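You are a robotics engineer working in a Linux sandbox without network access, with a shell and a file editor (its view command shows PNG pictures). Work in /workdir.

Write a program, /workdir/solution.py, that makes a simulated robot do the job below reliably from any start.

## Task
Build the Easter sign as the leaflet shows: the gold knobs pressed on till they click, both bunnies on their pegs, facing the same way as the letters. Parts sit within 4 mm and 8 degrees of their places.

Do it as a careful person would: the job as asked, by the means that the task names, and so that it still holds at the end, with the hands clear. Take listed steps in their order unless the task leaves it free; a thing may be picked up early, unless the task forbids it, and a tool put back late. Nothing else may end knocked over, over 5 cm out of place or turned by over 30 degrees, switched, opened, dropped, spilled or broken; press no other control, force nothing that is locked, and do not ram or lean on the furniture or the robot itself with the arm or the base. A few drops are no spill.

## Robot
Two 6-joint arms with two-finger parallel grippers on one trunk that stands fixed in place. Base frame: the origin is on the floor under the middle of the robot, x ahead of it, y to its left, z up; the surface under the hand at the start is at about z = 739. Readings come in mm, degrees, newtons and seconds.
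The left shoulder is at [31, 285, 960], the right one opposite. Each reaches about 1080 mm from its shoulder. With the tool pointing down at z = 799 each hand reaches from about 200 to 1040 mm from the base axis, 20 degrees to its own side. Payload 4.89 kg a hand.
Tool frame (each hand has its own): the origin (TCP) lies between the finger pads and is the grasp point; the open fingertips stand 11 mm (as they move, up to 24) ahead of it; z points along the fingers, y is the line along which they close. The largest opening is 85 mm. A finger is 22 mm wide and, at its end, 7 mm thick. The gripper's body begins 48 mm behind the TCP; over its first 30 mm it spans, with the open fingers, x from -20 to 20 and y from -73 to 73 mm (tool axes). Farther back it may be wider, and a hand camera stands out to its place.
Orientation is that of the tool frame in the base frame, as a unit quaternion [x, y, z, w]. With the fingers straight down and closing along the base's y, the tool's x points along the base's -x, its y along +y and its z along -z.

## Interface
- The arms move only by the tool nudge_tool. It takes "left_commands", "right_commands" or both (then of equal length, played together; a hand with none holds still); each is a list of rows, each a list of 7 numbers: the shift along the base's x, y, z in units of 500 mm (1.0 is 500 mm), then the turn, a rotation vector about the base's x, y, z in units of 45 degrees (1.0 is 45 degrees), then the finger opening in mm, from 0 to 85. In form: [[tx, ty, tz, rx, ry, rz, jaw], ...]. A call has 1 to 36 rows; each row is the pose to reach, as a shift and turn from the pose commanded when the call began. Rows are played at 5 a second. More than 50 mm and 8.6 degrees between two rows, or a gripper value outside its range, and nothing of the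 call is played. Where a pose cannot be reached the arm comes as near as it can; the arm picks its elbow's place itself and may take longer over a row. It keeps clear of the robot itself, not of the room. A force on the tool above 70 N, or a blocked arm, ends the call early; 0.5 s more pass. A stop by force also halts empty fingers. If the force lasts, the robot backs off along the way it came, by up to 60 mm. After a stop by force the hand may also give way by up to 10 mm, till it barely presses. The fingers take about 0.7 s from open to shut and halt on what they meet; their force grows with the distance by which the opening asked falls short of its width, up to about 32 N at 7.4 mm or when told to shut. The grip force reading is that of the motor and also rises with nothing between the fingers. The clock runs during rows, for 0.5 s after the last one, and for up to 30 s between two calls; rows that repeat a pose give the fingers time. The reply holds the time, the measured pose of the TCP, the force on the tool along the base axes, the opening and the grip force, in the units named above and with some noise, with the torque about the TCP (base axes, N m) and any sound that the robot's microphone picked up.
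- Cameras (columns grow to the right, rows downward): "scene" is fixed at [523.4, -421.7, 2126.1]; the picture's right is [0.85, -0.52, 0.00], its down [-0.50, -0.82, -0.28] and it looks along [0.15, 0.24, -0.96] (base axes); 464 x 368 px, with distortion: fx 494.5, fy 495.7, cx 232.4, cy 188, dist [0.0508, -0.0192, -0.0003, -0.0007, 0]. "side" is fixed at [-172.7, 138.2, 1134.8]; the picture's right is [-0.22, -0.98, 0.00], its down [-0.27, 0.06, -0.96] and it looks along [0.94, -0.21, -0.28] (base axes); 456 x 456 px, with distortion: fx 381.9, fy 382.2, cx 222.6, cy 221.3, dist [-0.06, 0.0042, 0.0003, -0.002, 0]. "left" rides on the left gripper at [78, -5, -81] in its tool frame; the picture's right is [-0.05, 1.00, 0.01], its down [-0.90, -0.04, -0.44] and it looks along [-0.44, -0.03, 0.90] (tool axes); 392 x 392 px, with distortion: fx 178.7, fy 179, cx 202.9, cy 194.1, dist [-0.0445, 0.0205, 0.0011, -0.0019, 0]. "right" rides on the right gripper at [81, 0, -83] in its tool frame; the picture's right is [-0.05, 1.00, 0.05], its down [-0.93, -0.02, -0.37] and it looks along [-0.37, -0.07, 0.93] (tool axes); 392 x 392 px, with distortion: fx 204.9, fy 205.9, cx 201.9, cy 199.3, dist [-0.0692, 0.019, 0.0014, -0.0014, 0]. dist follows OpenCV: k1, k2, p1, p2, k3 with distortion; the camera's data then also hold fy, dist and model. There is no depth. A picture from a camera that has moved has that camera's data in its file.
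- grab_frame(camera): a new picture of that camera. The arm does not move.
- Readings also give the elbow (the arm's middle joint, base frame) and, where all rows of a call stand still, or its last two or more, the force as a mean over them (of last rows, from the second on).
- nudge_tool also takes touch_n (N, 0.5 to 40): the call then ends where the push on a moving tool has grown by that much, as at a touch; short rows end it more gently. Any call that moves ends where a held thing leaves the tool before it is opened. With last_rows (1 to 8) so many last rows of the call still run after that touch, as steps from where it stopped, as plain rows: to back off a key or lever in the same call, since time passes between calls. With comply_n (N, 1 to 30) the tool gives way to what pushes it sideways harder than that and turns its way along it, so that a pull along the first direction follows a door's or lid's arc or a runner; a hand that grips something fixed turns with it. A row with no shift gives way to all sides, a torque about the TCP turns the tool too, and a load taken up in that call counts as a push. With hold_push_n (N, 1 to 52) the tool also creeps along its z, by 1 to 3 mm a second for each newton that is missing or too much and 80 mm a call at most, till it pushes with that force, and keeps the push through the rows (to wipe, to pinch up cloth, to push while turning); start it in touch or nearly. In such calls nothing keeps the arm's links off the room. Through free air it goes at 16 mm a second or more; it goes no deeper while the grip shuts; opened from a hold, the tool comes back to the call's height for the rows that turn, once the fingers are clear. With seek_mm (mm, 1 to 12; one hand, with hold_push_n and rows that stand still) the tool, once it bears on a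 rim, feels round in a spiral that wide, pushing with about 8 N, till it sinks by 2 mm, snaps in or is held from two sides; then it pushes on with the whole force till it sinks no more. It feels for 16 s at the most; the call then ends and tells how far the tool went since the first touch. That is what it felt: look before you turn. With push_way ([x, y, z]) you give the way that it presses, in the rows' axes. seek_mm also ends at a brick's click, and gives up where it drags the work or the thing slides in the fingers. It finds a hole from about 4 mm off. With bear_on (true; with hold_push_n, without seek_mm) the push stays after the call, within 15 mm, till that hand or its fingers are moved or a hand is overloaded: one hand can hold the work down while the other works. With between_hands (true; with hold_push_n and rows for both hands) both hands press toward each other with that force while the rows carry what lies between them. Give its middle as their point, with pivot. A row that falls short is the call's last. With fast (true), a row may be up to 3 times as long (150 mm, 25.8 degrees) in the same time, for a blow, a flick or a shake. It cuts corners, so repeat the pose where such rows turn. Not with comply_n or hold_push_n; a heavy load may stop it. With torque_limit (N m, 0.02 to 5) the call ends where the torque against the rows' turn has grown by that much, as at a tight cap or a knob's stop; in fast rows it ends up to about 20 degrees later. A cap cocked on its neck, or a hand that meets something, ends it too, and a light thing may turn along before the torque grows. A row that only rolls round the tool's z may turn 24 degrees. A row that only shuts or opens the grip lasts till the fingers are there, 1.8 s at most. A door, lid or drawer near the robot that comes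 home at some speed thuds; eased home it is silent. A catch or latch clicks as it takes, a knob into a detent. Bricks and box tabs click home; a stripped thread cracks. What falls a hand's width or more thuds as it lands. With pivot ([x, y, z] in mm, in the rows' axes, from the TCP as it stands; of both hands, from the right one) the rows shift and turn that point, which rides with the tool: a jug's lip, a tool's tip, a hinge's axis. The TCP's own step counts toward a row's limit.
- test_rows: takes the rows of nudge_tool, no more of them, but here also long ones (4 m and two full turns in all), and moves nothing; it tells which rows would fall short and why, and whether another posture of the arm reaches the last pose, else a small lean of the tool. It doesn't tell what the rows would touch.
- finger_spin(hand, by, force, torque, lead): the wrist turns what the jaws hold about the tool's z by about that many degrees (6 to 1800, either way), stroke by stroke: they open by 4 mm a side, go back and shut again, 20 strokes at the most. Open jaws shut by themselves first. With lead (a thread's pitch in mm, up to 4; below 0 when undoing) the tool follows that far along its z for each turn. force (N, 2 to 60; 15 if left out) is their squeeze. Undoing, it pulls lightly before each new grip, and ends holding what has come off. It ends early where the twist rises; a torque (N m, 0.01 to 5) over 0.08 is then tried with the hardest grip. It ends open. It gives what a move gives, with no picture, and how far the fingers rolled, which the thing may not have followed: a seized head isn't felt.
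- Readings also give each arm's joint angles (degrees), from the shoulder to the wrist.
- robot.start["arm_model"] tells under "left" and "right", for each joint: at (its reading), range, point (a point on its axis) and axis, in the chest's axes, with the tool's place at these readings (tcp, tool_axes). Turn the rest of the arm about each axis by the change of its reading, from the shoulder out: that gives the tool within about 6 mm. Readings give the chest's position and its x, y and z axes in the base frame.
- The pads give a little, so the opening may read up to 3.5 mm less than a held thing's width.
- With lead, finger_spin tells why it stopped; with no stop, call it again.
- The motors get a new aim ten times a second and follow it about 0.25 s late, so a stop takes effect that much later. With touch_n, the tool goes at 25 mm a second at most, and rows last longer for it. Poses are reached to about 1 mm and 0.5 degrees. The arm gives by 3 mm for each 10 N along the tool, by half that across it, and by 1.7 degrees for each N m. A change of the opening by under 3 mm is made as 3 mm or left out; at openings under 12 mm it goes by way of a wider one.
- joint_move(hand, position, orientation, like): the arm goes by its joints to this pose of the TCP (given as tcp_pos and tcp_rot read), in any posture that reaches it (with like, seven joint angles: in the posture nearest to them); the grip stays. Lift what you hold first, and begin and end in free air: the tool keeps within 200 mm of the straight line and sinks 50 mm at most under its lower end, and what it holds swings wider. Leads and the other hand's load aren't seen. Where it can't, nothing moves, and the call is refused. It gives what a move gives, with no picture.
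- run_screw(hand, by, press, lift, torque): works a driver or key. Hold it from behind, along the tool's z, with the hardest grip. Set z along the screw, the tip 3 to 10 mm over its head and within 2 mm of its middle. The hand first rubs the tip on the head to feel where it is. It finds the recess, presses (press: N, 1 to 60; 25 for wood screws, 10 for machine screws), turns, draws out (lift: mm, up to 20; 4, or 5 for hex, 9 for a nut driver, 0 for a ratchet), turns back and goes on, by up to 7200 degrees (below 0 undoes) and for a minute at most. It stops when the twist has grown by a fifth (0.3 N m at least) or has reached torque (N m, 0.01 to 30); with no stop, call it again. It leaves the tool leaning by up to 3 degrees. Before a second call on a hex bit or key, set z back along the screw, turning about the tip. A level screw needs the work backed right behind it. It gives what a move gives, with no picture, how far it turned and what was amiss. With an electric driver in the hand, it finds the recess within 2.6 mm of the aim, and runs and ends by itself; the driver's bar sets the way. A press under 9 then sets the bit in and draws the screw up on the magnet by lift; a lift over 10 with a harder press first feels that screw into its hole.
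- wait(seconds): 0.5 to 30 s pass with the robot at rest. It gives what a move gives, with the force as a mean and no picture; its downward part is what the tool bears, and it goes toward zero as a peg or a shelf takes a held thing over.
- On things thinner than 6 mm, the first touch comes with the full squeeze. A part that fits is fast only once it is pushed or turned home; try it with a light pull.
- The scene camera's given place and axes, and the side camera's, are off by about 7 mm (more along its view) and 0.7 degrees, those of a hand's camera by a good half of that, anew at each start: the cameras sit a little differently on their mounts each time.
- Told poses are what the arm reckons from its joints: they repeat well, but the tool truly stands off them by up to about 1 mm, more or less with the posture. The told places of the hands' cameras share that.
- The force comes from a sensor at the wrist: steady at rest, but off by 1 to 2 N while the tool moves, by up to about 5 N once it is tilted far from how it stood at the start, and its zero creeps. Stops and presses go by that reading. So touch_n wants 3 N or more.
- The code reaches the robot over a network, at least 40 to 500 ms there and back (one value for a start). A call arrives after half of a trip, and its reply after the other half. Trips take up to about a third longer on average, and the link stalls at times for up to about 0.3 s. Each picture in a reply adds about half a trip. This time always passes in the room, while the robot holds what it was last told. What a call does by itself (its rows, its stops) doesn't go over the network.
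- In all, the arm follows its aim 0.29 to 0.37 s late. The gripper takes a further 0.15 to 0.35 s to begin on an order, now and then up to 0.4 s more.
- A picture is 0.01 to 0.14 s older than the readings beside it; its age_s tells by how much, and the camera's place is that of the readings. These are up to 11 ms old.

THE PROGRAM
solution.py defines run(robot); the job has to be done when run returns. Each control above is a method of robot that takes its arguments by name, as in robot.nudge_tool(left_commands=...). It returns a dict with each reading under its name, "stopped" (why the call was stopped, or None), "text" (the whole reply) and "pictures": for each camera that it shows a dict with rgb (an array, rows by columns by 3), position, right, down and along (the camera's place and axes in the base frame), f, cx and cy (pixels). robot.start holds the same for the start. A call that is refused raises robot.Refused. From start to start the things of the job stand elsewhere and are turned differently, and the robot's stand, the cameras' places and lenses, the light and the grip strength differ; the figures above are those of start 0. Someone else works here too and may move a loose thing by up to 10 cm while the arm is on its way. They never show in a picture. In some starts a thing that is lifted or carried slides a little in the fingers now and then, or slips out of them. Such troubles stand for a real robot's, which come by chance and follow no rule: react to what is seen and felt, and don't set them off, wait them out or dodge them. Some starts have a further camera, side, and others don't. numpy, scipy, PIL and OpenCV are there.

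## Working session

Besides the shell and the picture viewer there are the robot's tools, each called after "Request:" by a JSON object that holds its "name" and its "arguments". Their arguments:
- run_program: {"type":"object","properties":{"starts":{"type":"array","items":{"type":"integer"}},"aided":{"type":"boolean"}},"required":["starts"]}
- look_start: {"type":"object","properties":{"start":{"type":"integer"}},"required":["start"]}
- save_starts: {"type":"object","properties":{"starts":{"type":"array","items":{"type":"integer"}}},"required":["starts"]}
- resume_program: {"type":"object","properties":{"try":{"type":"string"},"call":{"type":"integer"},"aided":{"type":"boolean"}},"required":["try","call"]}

Start 0 reads:
time_s: 0.0
left_tcp_pos: [529.7, 182.4, 1032.5]
left_tcp_rot: [0.001, 1.0, -0.001, 0.001]
left_wrist_force: [0.0, 0.0, 0.0]
left_wrist_torque: [0.0, 0.0, 0.0]
left_finger_gap: 85.1
left_gripper_force: 0.0
left_joint angles: [12.0, 4.4, 0.0, 101.9, 106.3, 89.9, 12.0]
left_elbow: [90.1, 406.2, 1383.9]
right_tcp_pos: [577.8, -182.4, 1017.5]
right_tcp_rot: [0.0, 1.0, 0.0, 0.001]
right_wrist_force: [0.0, 0.0, 0.0]
right_wrist_torque: [0.0, 0.0, 0.0]
right_finger_gap: 85.1
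right_gripper_force: 0.0
right_joint angles: [11.0, 10.8, 0.0, 96.7, 107.6, 90.0, 11.0]
right_elbow: [137.0, -398.0, 1376.9]
chest position: [0.2, -0.0, 960.1]
chest axes: [[1.0, -0.0002, 0.0], [0.0002, 1.0, 0.0], [0.0, 0.0, 1.0]]
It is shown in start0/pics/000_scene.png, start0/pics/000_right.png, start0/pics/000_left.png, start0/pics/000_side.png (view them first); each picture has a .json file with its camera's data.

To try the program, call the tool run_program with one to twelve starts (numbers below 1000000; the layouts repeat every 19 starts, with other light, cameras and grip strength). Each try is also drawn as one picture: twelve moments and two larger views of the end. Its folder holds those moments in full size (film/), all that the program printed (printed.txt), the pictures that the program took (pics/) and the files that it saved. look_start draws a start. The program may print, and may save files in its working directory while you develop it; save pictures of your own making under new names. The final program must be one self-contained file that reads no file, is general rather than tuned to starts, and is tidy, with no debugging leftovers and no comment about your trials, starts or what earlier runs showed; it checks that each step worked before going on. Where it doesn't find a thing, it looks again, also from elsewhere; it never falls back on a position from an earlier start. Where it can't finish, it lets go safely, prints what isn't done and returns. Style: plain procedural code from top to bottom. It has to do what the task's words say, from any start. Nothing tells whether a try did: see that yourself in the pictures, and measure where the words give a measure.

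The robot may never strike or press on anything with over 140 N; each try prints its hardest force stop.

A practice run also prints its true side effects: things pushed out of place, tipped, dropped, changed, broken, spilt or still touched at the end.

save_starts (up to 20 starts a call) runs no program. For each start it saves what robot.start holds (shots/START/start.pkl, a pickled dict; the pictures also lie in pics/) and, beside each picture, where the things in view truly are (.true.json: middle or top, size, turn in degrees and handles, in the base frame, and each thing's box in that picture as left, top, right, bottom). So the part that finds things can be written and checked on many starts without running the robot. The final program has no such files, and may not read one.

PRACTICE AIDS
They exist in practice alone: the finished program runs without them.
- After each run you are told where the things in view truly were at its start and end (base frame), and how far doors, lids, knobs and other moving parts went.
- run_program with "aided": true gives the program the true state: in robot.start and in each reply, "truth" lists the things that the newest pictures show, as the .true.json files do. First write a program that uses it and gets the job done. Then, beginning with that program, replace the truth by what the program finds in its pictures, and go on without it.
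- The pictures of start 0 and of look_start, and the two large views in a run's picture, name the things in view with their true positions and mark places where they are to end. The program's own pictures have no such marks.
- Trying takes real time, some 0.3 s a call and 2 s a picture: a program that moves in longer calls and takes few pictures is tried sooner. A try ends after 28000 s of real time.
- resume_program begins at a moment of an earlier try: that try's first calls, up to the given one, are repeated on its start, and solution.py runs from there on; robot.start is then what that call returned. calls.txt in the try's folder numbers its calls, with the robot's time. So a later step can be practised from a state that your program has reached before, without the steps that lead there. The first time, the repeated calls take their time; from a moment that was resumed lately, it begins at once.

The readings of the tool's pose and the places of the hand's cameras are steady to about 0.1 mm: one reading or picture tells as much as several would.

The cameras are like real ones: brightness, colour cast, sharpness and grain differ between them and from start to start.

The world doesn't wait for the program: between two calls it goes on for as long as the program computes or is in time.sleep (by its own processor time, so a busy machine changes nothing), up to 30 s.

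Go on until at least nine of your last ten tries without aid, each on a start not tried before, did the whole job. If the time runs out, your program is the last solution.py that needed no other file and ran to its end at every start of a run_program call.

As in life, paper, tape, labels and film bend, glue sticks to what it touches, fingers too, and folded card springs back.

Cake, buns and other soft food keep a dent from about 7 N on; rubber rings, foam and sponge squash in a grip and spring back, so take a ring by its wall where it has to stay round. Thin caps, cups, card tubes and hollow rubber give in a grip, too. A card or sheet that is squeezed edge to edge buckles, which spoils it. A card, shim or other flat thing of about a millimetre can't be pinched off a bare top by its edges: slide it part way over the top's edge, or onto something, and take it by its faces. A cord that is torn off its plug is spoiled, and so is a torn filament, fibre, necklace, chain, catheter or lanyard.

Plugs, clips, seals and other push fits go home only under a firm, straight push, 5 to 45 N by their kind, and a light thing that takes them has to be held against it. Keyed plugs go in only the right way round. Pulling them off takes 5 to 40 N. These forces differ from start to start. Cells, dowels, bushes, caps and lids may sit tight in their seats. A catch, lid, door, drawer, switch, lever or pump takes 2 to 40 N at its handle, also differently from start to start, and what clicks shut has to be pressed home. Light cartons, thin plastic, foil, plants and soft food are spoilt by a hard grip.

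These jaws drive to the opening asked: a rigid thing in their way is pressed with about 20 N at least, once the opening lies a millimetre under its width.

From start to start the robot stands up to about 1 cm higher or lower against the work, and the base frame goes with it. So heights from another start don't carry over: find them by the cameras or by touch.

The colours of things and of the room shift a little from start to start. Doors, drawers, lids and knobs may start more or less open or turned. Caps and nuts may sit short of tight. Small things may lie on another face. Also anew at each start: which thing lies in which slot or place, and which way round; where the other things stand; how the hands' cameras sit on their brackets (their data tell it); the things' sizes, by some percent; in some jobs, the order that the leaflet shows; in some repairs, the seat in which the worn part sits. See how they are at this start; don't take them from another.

```bash
cd /workdir; ls -laR . | head -50; cat start0/pics/*.json; nproc; python3 -c "import cv2, scipy, numpy; print(cv2.__version__, scipy.__version__, numpy.__version__)"
```

```text
.:
total 16
drwxr-xr-x  4 agent agent 4096 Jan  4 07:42 .
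drwxr-xr-x 22 root  root  4096 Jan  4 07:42 ..
drwxr-xr-x  2 agent agent 4096 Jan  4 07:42 pics
drwxr-xr-x  3 agent agent 4096 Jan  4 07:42 start0

./pics:
total 8
drwxr-xr-x 2 agent agent 4096 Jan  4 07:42 .
drwxr-xr-x 4 agent agent 4096 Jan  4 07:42 ..

./start0:
total 12
drwxr-xr-x 3 agent agent 4096 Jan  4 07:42 .
drwxr-xr-x 4 agent agent 4096 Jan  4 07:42 ..
drwxr-xr-x 2 agent agent 4096 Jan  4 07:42 pics

./start0/pics:
total 1164
drwxr-xr-x 2 agent agent   4096 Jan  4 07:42 .
drwxr-xr-x 3 agent agent   4096 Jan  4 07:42 ..
-rw-r--r-- 1 agent agent    274 Jan  1  1970 000_left.json
-rw-r--r-- 1 agent agent 259207 Jan  1  1970 000_left.png
-rw-r--r-- 1 agent agent    277 Jan  1  1970 000_right.json
-rw-r--r-- 1 agent agent 261919 Jan  1  1970 000_right.png
-rw-r--r-- 1 agent agent    276 Jan  1  1970 000_scene.json
-rw-r--r-- 1 agent agent 298041 Jan  1  1970 000_scene.png
-rw-r--r-- 1 agent agent    274 Jan  1  1970 000_side.json
-rw-r--r-- 1 agent agent 344007 Jan  1  1970 000_side.png
{"position": [452.6, 178.3, 1112.4], "right": [0.0484, 0.9988, -0.01], "down": [0.8956, -0.039, 0.4432], "along": [0.4423, -0.0304, -0.8963], "f": 178.7, "cx": 202.9, "cy": 194.1, "fy": 179.0, "dist": [-0.0445, 0.0205, 0.0011, -0.0019, 0], "model": "radial", "age_s": 0.025}{"position": [497.2, -183.2, 1101.6], "right": [0.0464, 0.9975, -0.0523], "down": [0.9265, -0.0234, 0.3755], "along": [0.3733, -0.0659, -0.9253], "f": 204.9, "cx": 201.9, "cy": 199.3, "fy": 205.9, "dist": [-0.0692, 0.019, 0.0014, -0.0014, 0], "model": "radial", "age_s": 0.034}{"position": [523.4, -421.7, 2126.1], "right": [0.8516, -0.5241, 0.0], "down": [-0.5025, -0.8166, -0.284], "along": [0.1488, 0.2419, -0.9588], "f": 494.5, "cx": 232.4, "cy": 188.0, "fy": 495.7, "dist": [0.0508, -0.0192, -0.0003, -0.0007, 0],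 "model": "radial", "age_s": 0.036}{"position": [-172.7, 138.2, 1134.8], "right": [-0.2171, -0.9762, 0.0], "down": [-0.2726, 0.0606, -0.9602], "along": [0.9373, -0.2084, -0.2793], "f": 381.9, "cx": 222.6, "cy": 221.3, "fy": 382.2, "dist": [-0.06, 0.0042, 0.0003, -0.002, 0], "model": "radial", "age_s": 0.021}2
4.12.0 1.16.1 2.3.5
```

View /workdir/start0/pics/000_scene.png

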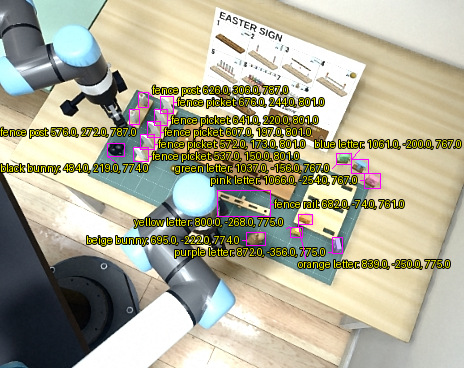

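View /workdir/start0/pics/000_right.png

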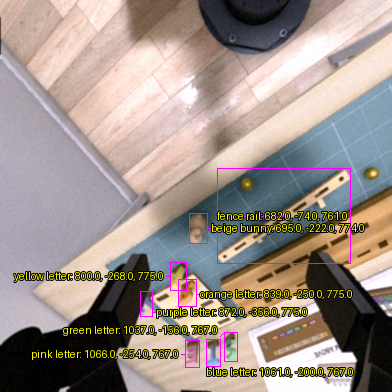

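View /workdir/start0/pics/000_left.png

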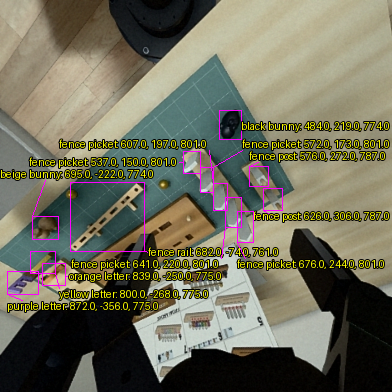

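View /workdir/start0/pics/000_side.png

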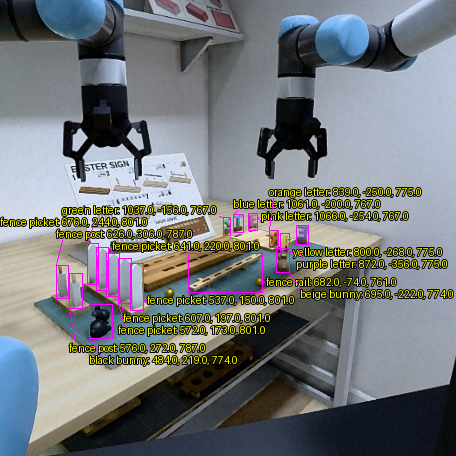

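Request:
{"name": "save_starts", "arguments": {"starts": [0,1,2,3,4,5,6,7,8,9,10,11,12,13,14,15,16,17,18]}}

```text
shots/0: start.pkl, pics/000_scene.true.json, pics/000_right.true.json, pics/000_left.true.json, pics/000_side.true.json
shots/1: start.pkl, pics/000_scene.true.json, pics/000_right.true.json, pics/000_left.true.json, pics/000_side.true.json
shots/2: start.pkl, pics/000_scene.true.json, pics/000_right.true.json, pics/000_left.true.json, pics/000_side.true.json
shots/3: start.pkl, pics/000_scene.true.json, pics/000_right.true.json, pics/000_left.true.json, pics/000_side.true.json
shots/4: start.pkl, pics/000_scene.true.json, pics/000_right.true.json, pics/000_left.true.json, pics/000_side.true.json
shots/5: start.pkl, pics/000_scene.true.json, pics/000_right.true.json, pics/000_left.true.json, pics/000_side.true.json
shots/6: start.pkl, pics/000_scene.true.json, pics/000_right.true.json, pics/000_left.true.json, pics/000_side.true.json
shots/7: start.pkl, pics/000_scene.true.json, pics/000_right.true.json, pics/000_left.true.json, pics/000_side.true.json
shots/8: start.pkl, pics/000_scene.true.json, pics/000_right.true.json, pics/000_left.true.json, pics/000_side.true.json
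shots/9: start.pkl, pics/000_scene.true.json, pics/000_right.true.json, pics/000_left.true.json, pics/000_side.true.json
shots/10: start.pkl, pics/000_scene.true.json, pics/000_right.true.json, pics/000_left.true.json, pics/000_side.true.json
shots/11: start.pkl, pics/000_scene.true.json, pics/000_right.true.json, pics/000_left.true.json, pics/000_side.true.json
shots/12: start.pkl, pics/000_scene.true.json, pics/000_right.true.json, pics/000_left.true.json, pics/000_side.true.json
shots/13: start.pkl, pics/000_scene.true.json, pics/000_right.true.json, pics/000_left.true.json, pics/000_side.true.json
shots/14: start.pkl, pics/000_scene.true.json, pics/000_right.true.json, pics/000_left.true.json, pics/000_side.true.json
shots/15: start.pkl, pics/000_scene.true.json, pics/000_right.true.json, pics/000_left.true.json, pics/000_side.true.json
shots/16: start.pkl, pics/000_scene.true.json, pics/000_right.true.json, pics/000_left.true.json, pics/000_side.true.json
shots/17: start.pkl, pics/000_scene.true.json, pics/000_right.true.json, pics/000_left.true.json, pics/000_side.true.json
shots/18: start.pkl, pics/000_scene.true.json, pics/000_right.true.json, pics/000_left.true.json, pics/000_side.true.json
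```

```bash
cd /workdir; ls -R shots/0; cat shots/0/pics/000_scene.true.json; echo; cat shots/0/pics/000_left.true.json; echo; python3 -c "
import pickle
d=pickle.load(open('shots/0/start.pkl','rb'))
for k,v in d.items():
    if k=='pictures':
        for c,p in v.items(): print(c,{a:(b if a!='rgb' else b.shape) for a,b in p.items()})
    else: print(k,repr(v))
"
```

```text
shots/0:
pics
start.pkl

shots/0/pics:
000_left.json
000_left.png
000_left.true.json
000_right.json
000_right.png
000_right.true.json
000_scene.json
000_scene.png
000_scene.true.json
000_side.json
000_side.png
000_side.true.json
{"time_s": 0.0, "things": [{"name": "fence post", "centre": [626.0, 306.0, 787.0], "size": [15.0, 15.0, 81.0], "yaw": -61.0, "tilt": 0, "foot_top_z": [746.0, 827.0], "box": [138, 92, 148, 107]}, {"name": "fence post", "centre": [576.0, 272.0, 787.0], "size": [15.0, 15.0, 81.0], "yaw": 124.0, "tilt": 0, "foot_top_z": [746.0, 827.0], "box": [129, 109, 139, 124]}, {"name": "fence rail", "centre": [682.0, -74.0, 761.0], "size": [271.0, 19.0, 7.0], "yaw": 128.0, "tilt": 0, "foot_top_z": [757.0, 765.0], "box": [217, 190, 270, 216]}, {"name": "fence picket", "centre": [676.0, 244.0, 801.0], "size": [24.0, 6.0, 110.0], "yaw": -56.0, "tilt": 3, "foot_top_z": [746.0, 856.0], "box": [160, 96, 173, 113]}, {"name": "fence picket", "centre": [641.0, 220.0, 801.0], "size": [24.0, 6.0, 110.0], "yaw": -56.0, "tilt": 3, "foot_top_z": [746.0, 856.0], "box": [154, 109, 167, 125]}, {"name": "fence picket", "centre": [607.0, 197.0, 801.0], "size": [24.0, 6.0, 110.0], "yaw": -56.0, "tilt": 3, "foot_top_z": [746.0, 856.0], "box": [147, 121, 160, 137]}, {"name": "fence picket", "centre": [572.0, 173.0, 801.0], "size": [24.0, 6.0, 110.0], "yaw": -56.0, "tilt": 3, "foot_top_z": [746.0, 856.0], "box":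 [140, 134, 154, 149]}, {"name": "fence picket", "centre": [537.0, 150.0, 801.0], "size": [24.0, 6.0, 110.0], "yaw": -56.0, "tilt": 3, "foot_top_z": [746.0, 856.0], "box": [133, 147, 148, 161]}, {"name": "pink letter", "centre": [1066.0, -254.0, 767.0], "size": [32.0, 11.0, 58.0], "yaw": -64.0, "tilt": 0, "foot_top_z": [739.0, 796.0], "box": [364, 173, 380, 188]}, {"name": "yellow letter", "centre": [800.0, -268.0, 775.0], "size": [32.0, 11.0, 58.0], "yaw": 131.0, "tilt": 0, "foot_top_z": [746.0, 804.0], "box": [290, 227, 302, 237]}, {"name": "green letter", "centre": [1037.0, -156.0, 767.0], "size": [32.0, 11.0, 58.0], "yaw": -36.0, "tilt": 0, "foot_top_z": [739.0, 796.0], "box": [336, 153, 351, 164]}, {"name": "blue letter", "centre": [1061.0, -200.0, 767.0], "size": [32.0, 11.0, 58.0], "yaw": 117.0, "tilt": 0, "foot_top_z": [739.0, 796.0], "box": [351, 159, 368, 173]}, {"name": "purple letter", "centre": [872.0, -356.0, 775.0], "size": [32.0, 11.0, 58.0], "yaw": 66.0, "tilt": 0, "foot_top_z": [746.0, 804.0], "box": [332, 237, 342, 253]}, {"name": "orange letter", "centre": [839.0, -250.0, 775.0], "size": [32.0, 11.0, 58.0], "yaw": 125.0, "tilt": 0, "foot_top_z": [746.0, 804.0], "box": [298, 214, 312, 224]}, {"name": "black bunny", "centre": [484.0, 219.0, 774.0], "size": [54.0, 34.0, 55.0], "yaw": 147.0, "tilt": 0, "foot_top_z": [746.0, 801.0], "box": [107, 143, 124, 156]}, {"name": "beige bunny", "centre": [695.0, -222.0, 774.0], "size": [54.0, 34.0, 55.0], "yaw": 163.0, "tilt": 0, "foot_top_z": [746.0, 801.0], "box": [246, 232, 265, 245]}]}
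{"time_s": 0.0, "things": [{"name": "fence post", "centre": [626.0, 306.0, 787.0], "size": [15.0, 15.0, 81.0], "yaw": -61.0, "tilt": 0, "foot_top_z": [746.0, 827.0], "box": [263, 188, 282, 210]}, {"name": "fence post", "centre": [576.0, 272.0, 787.0], "size": [15.0, 15.0, 81.0], "yaw": 124.0, "tilt": 0, "foot_top_z": [746.0, 827.0], "box": [249, 166, 268, 186]}, {"name": "fence rail", "centre": [682.0, -74.0, 761.0], "size": [271.0, 19.0, 7.0], "yaw": 128.0, "tilt": 0, "foot_top_z": [757.0, 765.0], "box": [70, 182, 144, 251]}, {"name": "fence picket", "centre": [676.0, 244.0, 801.0], "size": [24.0, 6.0, 110.0], "yaw": -56.0, "tilt": 3, "foot_top_z": [746.0, 856.0], "box": [237, 211, 253, 242]}, {"name": "fence picket", "centre": [641.0, 220.0, 801.0], "size": [24.0, 6.0, 110.0], "yaw": -56.0, "tilt": 3, "foot_top_z": [746.0, 856.0], "box": [225, 197, 241, 227]}, {"name": "fence picket", "centre": [607.0, 197.0, 801.0], "size": [24.0, 6.0, 110.0], "yaw": -56.0, "tilt": 3, "foot_top_z": [746.0, 856.0], "box": [213, 183, 227, 210]}, {"name": "fence picket", "centre": [572.0, 173.0, 801.0], "size": [24.0, 6.0, 110.0], "yaw": -56.0, "tilt": 3, "foot_top_z": [746.0, 856.0], "box": [200, 167, 213, 192]}, {"name": "fence picket", "centre": [537.0, 150.0, 801.0], "size": [24.0, 6.0, 110.0], "yaw": -56.0, "tilt": 3, "foot_top_z": [746.0, 856.0], "box": [183, 151, 200, 173]}, {"name": "pink letter", "centre": [1066.0, -254.0, 767.0], "size": [32.0, 11.0, 58.0], "yaw": -64.0, "tilt": 0, "foot_top_z": [739.0, 796.0]}, {"name": "yellow letter", "centre": [800.0, -268.0, 775.0], "size": [32.0, 11.0, 58.0], "yaw": 131.0, "tilt": 0, "foot_top_z": [746.0, 804.0], "box": [30, 251, 55, 273]}, {"name": "green letter", "centre": [1037.0, -156.0, 767.0], "size": [32.0, 11.0, 58.0], "yaw": -36.0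, "tilt": 0, "foot_top_z": [739.0, 796.0]}, {"name": "blue letter", "centre": [1061.0, -200.0, 767.0], "size": [32.0, 11.0, 58.0], "yaw": 117.0, "tilt": 0, "foot_top_z": [739.0, 796.0]}, {"name": "purple letter", "centre": [872.0, -356.0, 775.0], "size": [32.0, 11.0, 58.0], "yaw": 66.0, "tilt": 0, "foot_top_z": [746.0, 804.0], "box": [7, 271, 38, 294]}, {"name": "orange letter", "centre": [839.0, -250.0, 775.0], "size": [32.0, 11.0, 58.0], "yaw": 125.0, "tilt": 0, "foot_top_z": [746.0, 804.0], "box": [42, 263, 65, 285]}, {"name": "black bunny", "centre": [484.0, 219.0, 774.0], "size": [54.0, 34.0, 55.0], "yaw": 147.0, "tilt": 0, "foot_top_z": [746.0, 801.0], "box": [219, 110, 241, 139]}, {"name": "beige bunny", "centre": [695.0, -222.0, 774.0], "size": [54.0, 34.0, 55.0], "yaw": 163.0, "tilt": 0, "foot_top_z": [746.0, 801.0], "box": [32, 216, 58, 239]}]}
stopped None
text 'time_s: 0.0\nleft_tcp_pos: [529.7, 182.4, 1032.5]\nleft_tcp_rot: [0.001, 1.0, -0.001, 0.001]\nleft_wrist_force: [0.0, 0.0, 0.0]\nleft_wrist_torque: [0.0, 0.0, 0.0]\nleft_finger_gap: 85.1\nleft_gripper_force: 0.0\nleft_joint angles: [12.0, 4.4, 0.0, 101.9, 106.3, 89.9, 12.0]\nleft_elbow: [90.1, 406.2, 1383.9]\nright_tcp_pos: [577.8, -182.4, 1017.5]\nright_tcp_rot: [0.0, 1.0, 0.0, 0.001]\nright_wrist_force: [0.0, 0.0, 0.0]\nright_wrist_torque: [0.0, 0.0, 0.0]\nright_finger_gap: 85.1\nright_gripper_force: 0.0\nright_joint angles: [11.0, 10.8, 0.0, 96.7, 107.6, 90.0, 11.0]\nright_elbow: [137.0, -398.0, 1376.9]\nchest position: [0.2, -0.0, 960.1]\nchest axes: [[1.0, -0.0002, 0.0], [0.0002, 1.0, 0.0], [0.0, 0.0, 1.0]]'
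time_s 0.0
left_tcp_pos [529.7, 182.4, 1032.5]
left_tcp_rot [0.001, 1.0, -0.001, 0.001]
left_wrist_force [0.0, 0.0, 0.0]
left_wrist_torque [0.0, 0.0, 0.0]
left_finger_gap 85.1
left_gripper_force 0.0
left_joint angles [12.0, 4.4, 0.0, 101.9, 106.3, 89.9, 12.0]
left_elbow [90.1, 406.2, 1383.9]
right_tcp_pos [577.8, -182.4, 1017.5]
right_tcp_rot [0.0, 1.0, 0.0, 0.001]
right_wrist_force [0.0, 0.0, 0.0]
right_wrist_torque [0.0, 0.0, 0.0]
right_finger_gap 85.1
right_gripper_force 0.0
right_joint angles [11.0, 10.8, 0.0, 96.7, 107.6, 90.0, 11.0]
right_elbow [137.0, -398.0, 1376.9]
chest position [0.2, -0.0, 960.1]
chest axes [[1.0, -0.0002, 0.0], [0.0002, 1.0, 0.0], [0.0, 0.0, 1.0]]
scene {'position': array([ 523.4, -421.7, 2126.1]), 'right': array([ 0.8516, -0.5241,  0.    ]), 'down': array([-0.5025, -0.8166, -0.284 ]), 'along': array([ 0.1488,  0.2419, -0.9588]), 'f': 494.5, 'cx': 232.4, 'cy': 188.0, 'fy': 495.7, 'dist': array([ 0.0508, -0.0192, -0.0003, -0.0007,  0.    ]), 'model': 'radial', 'age_s': 0.036, 'rgb': (368, 464, 3)}
right {'position': array([ 497.2, -183.2, 1101.6]), 'right': array([ 0.0464,  0.9975, -0.0523]), 'down': array([ 0.9265, -0.0234,  0.3755]), 'along': array([ 0.3733, -0.0659, -0.9253]), 'f': 204.9, 'cx': 201.9, 'cy': 199.3, 'fy': 205.9, 'dist': array([-0.0692,  0.019 ,  0.0014, -0.0014,  0.    ]), 'model': 'radial', 'age_s': 0.034, 'rgb': (392, 392, 3)}
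left {'position': array([ 452.6,  178.3, 1112.4]), 'right': array([ 0.0484,  0.9988, -0.01  ]), 'down': array([ 0.8956, -0.039 ,  0.4432]), 'along': array([ 0.4423, -0.0304, -0.8963]), 'f': 178.7, 'cx': 202.9, 'cy': 194.1, 'fy': 179.0, 'dist': array([-0.0445,  0.0205,  0.0011, -0.0019,  0.    ]), 'model': 'radial', 'age_s': 0.025, 'rgb': (392, 392, 3)}
side {'position': array([-172.7,  138.2, 1134.8]), 'right': array([-0.2171, -0.9762,  0.    ]), 'down': array([-0.2726,  0.0606, -0.9602]), 'along': array([ 0.9373, -0.2084, -0.2793]), 'f': 381.9, 'cx': 222.6, 'cy': 221.3, 'fy': 382.2, 'dist': array([-0.06  ,  0.0042,  0.0003, -0.002 ,  0.    ]), 'model': 'radial', 'age_s': 0.021, 'rgb': (456, 456, 3)}
arm_model {'left': {'at': [12.04, 4.35, 0.0, 101.87, 106.28, 89.94, 11.96], 'range': [[-170.0, 170.0], [-95.0, 112.0], [0.0, 0.0], [2.0, 164.0], [-66.0, 273.0], [-170.0, 170.0], [-175.0, 175.0]], 'point': [[60.0, 420.0, 0.0], [31.2, 285.0, 0.0], [31.2, 285.0, 0.0], [90.1, 406.4, 423.8], [458.2, 327.9, 314.3], [431.7, 203.7, 314.3], [529.6, 182.7, 214.4]], 'axis': [[0.0, 0.0, -1.0], [0.2087, 0.978, 0.0], [0.0, 0.0, 0.0], [0.2087, 0.978, 0.0], [-0.2087, -0.978, 0.0], [0.978, -0.2087, 0.0011], [-0.0009, 0.0013, 1.0]], 'slides': [False, False, False, False, False, False, False], 'tcp': [529.7, 182.5, 72.3], 'tool_axes': [[-1.0, 0.0014, -0.0009], [0.0014, 1.0, -0.0013], [0.0009, -0.0013, -1.0]]}, 'right': {'at': [11.05, 10.81, 0.0, 96.73, 107.61, 90.01, 11.04], 'range': [[-170.0, 170.0], [-95.0, 112.0], [0.0, 0.0], [2.0, 164.0], [-66.0, 273.0], [-170.0, 170.0], [-175.0, 175.0]], 'point': [[60.0, -420.0, 0.0], [33.6, -284.6, 0.0], [33.6, -284.6, 0.0], [136.9, -397.9, 417.5], [503.8, -326.2, 299.3], [479.4, -201.6, 299.3], [577.7, -182.4, 199.4]], 'axis': [[0.0, 0.0, 1.0], [-0.1916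, 0.9815, 0.0], [0.0, 0.0, 0.0], [-0.1916, 0.9815, 0.0], [0.1916, -0.9815, 0.0], [-0.9815, -0.1916, -0.0011], [0.001, 0.0001, -1.0]], 'slides': [False, False, False, False, False, False, False], 'tcp': [577.8, -182.4, 57.3], 'tool_axes': [[-1.0, -0.0002, -0.001], [-0.0002, 1.0, 0.0001], [0.001, 0.0001, -1.0]]}}
```

```bash
cd /workdir; mkdir -p v; cat > mont.py <<'E'
import sys, cv2, numpy as np
def mont(ims, cols, scale=1, out=None):
    ims=[cv2.imread(i) if isinstance(i,str) else i for i in ims]
    ims=[cv2.resize(i,None,fx=scale,fy=scale,interpolation=cv2.INTER_CUBIC) for i in ims]
    h=max(i.shape[0] for i in ims); w=max(i.shape[1] for i in ims)
    rows=(len(ims)+cols-1)//cols
    M=np.zeros((rows*h,cols*w,3),np.uint8)
    for k,i in enumerate(ims):
        M[k//cols*h:k//cols*h+i.shape[0],k%cols*w:k%cols*w+i.shape[1]]=i
    if out: cv2.imwrite(out,M)
    return M
if __name__=='__main__':
    mont(sys.argv[4:],int(sys.argv[2]),float(sys.argv[3]),sys.argv[1])
E
python3 mont.py v/a.png 2 2.2 shots/0/pics/000_{scene,left,right,side}.png
python3 mont.py v/b.png 3 1.4 shots/{1,2,3,4,5,6,7,8,9}/pics/000_scene.png
python3 mont.py v/c.png 3 1.4 shots/{10,11,12,13,14,15,16,17,18}/pics/000_scene.png
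```

```text
(no output)
```

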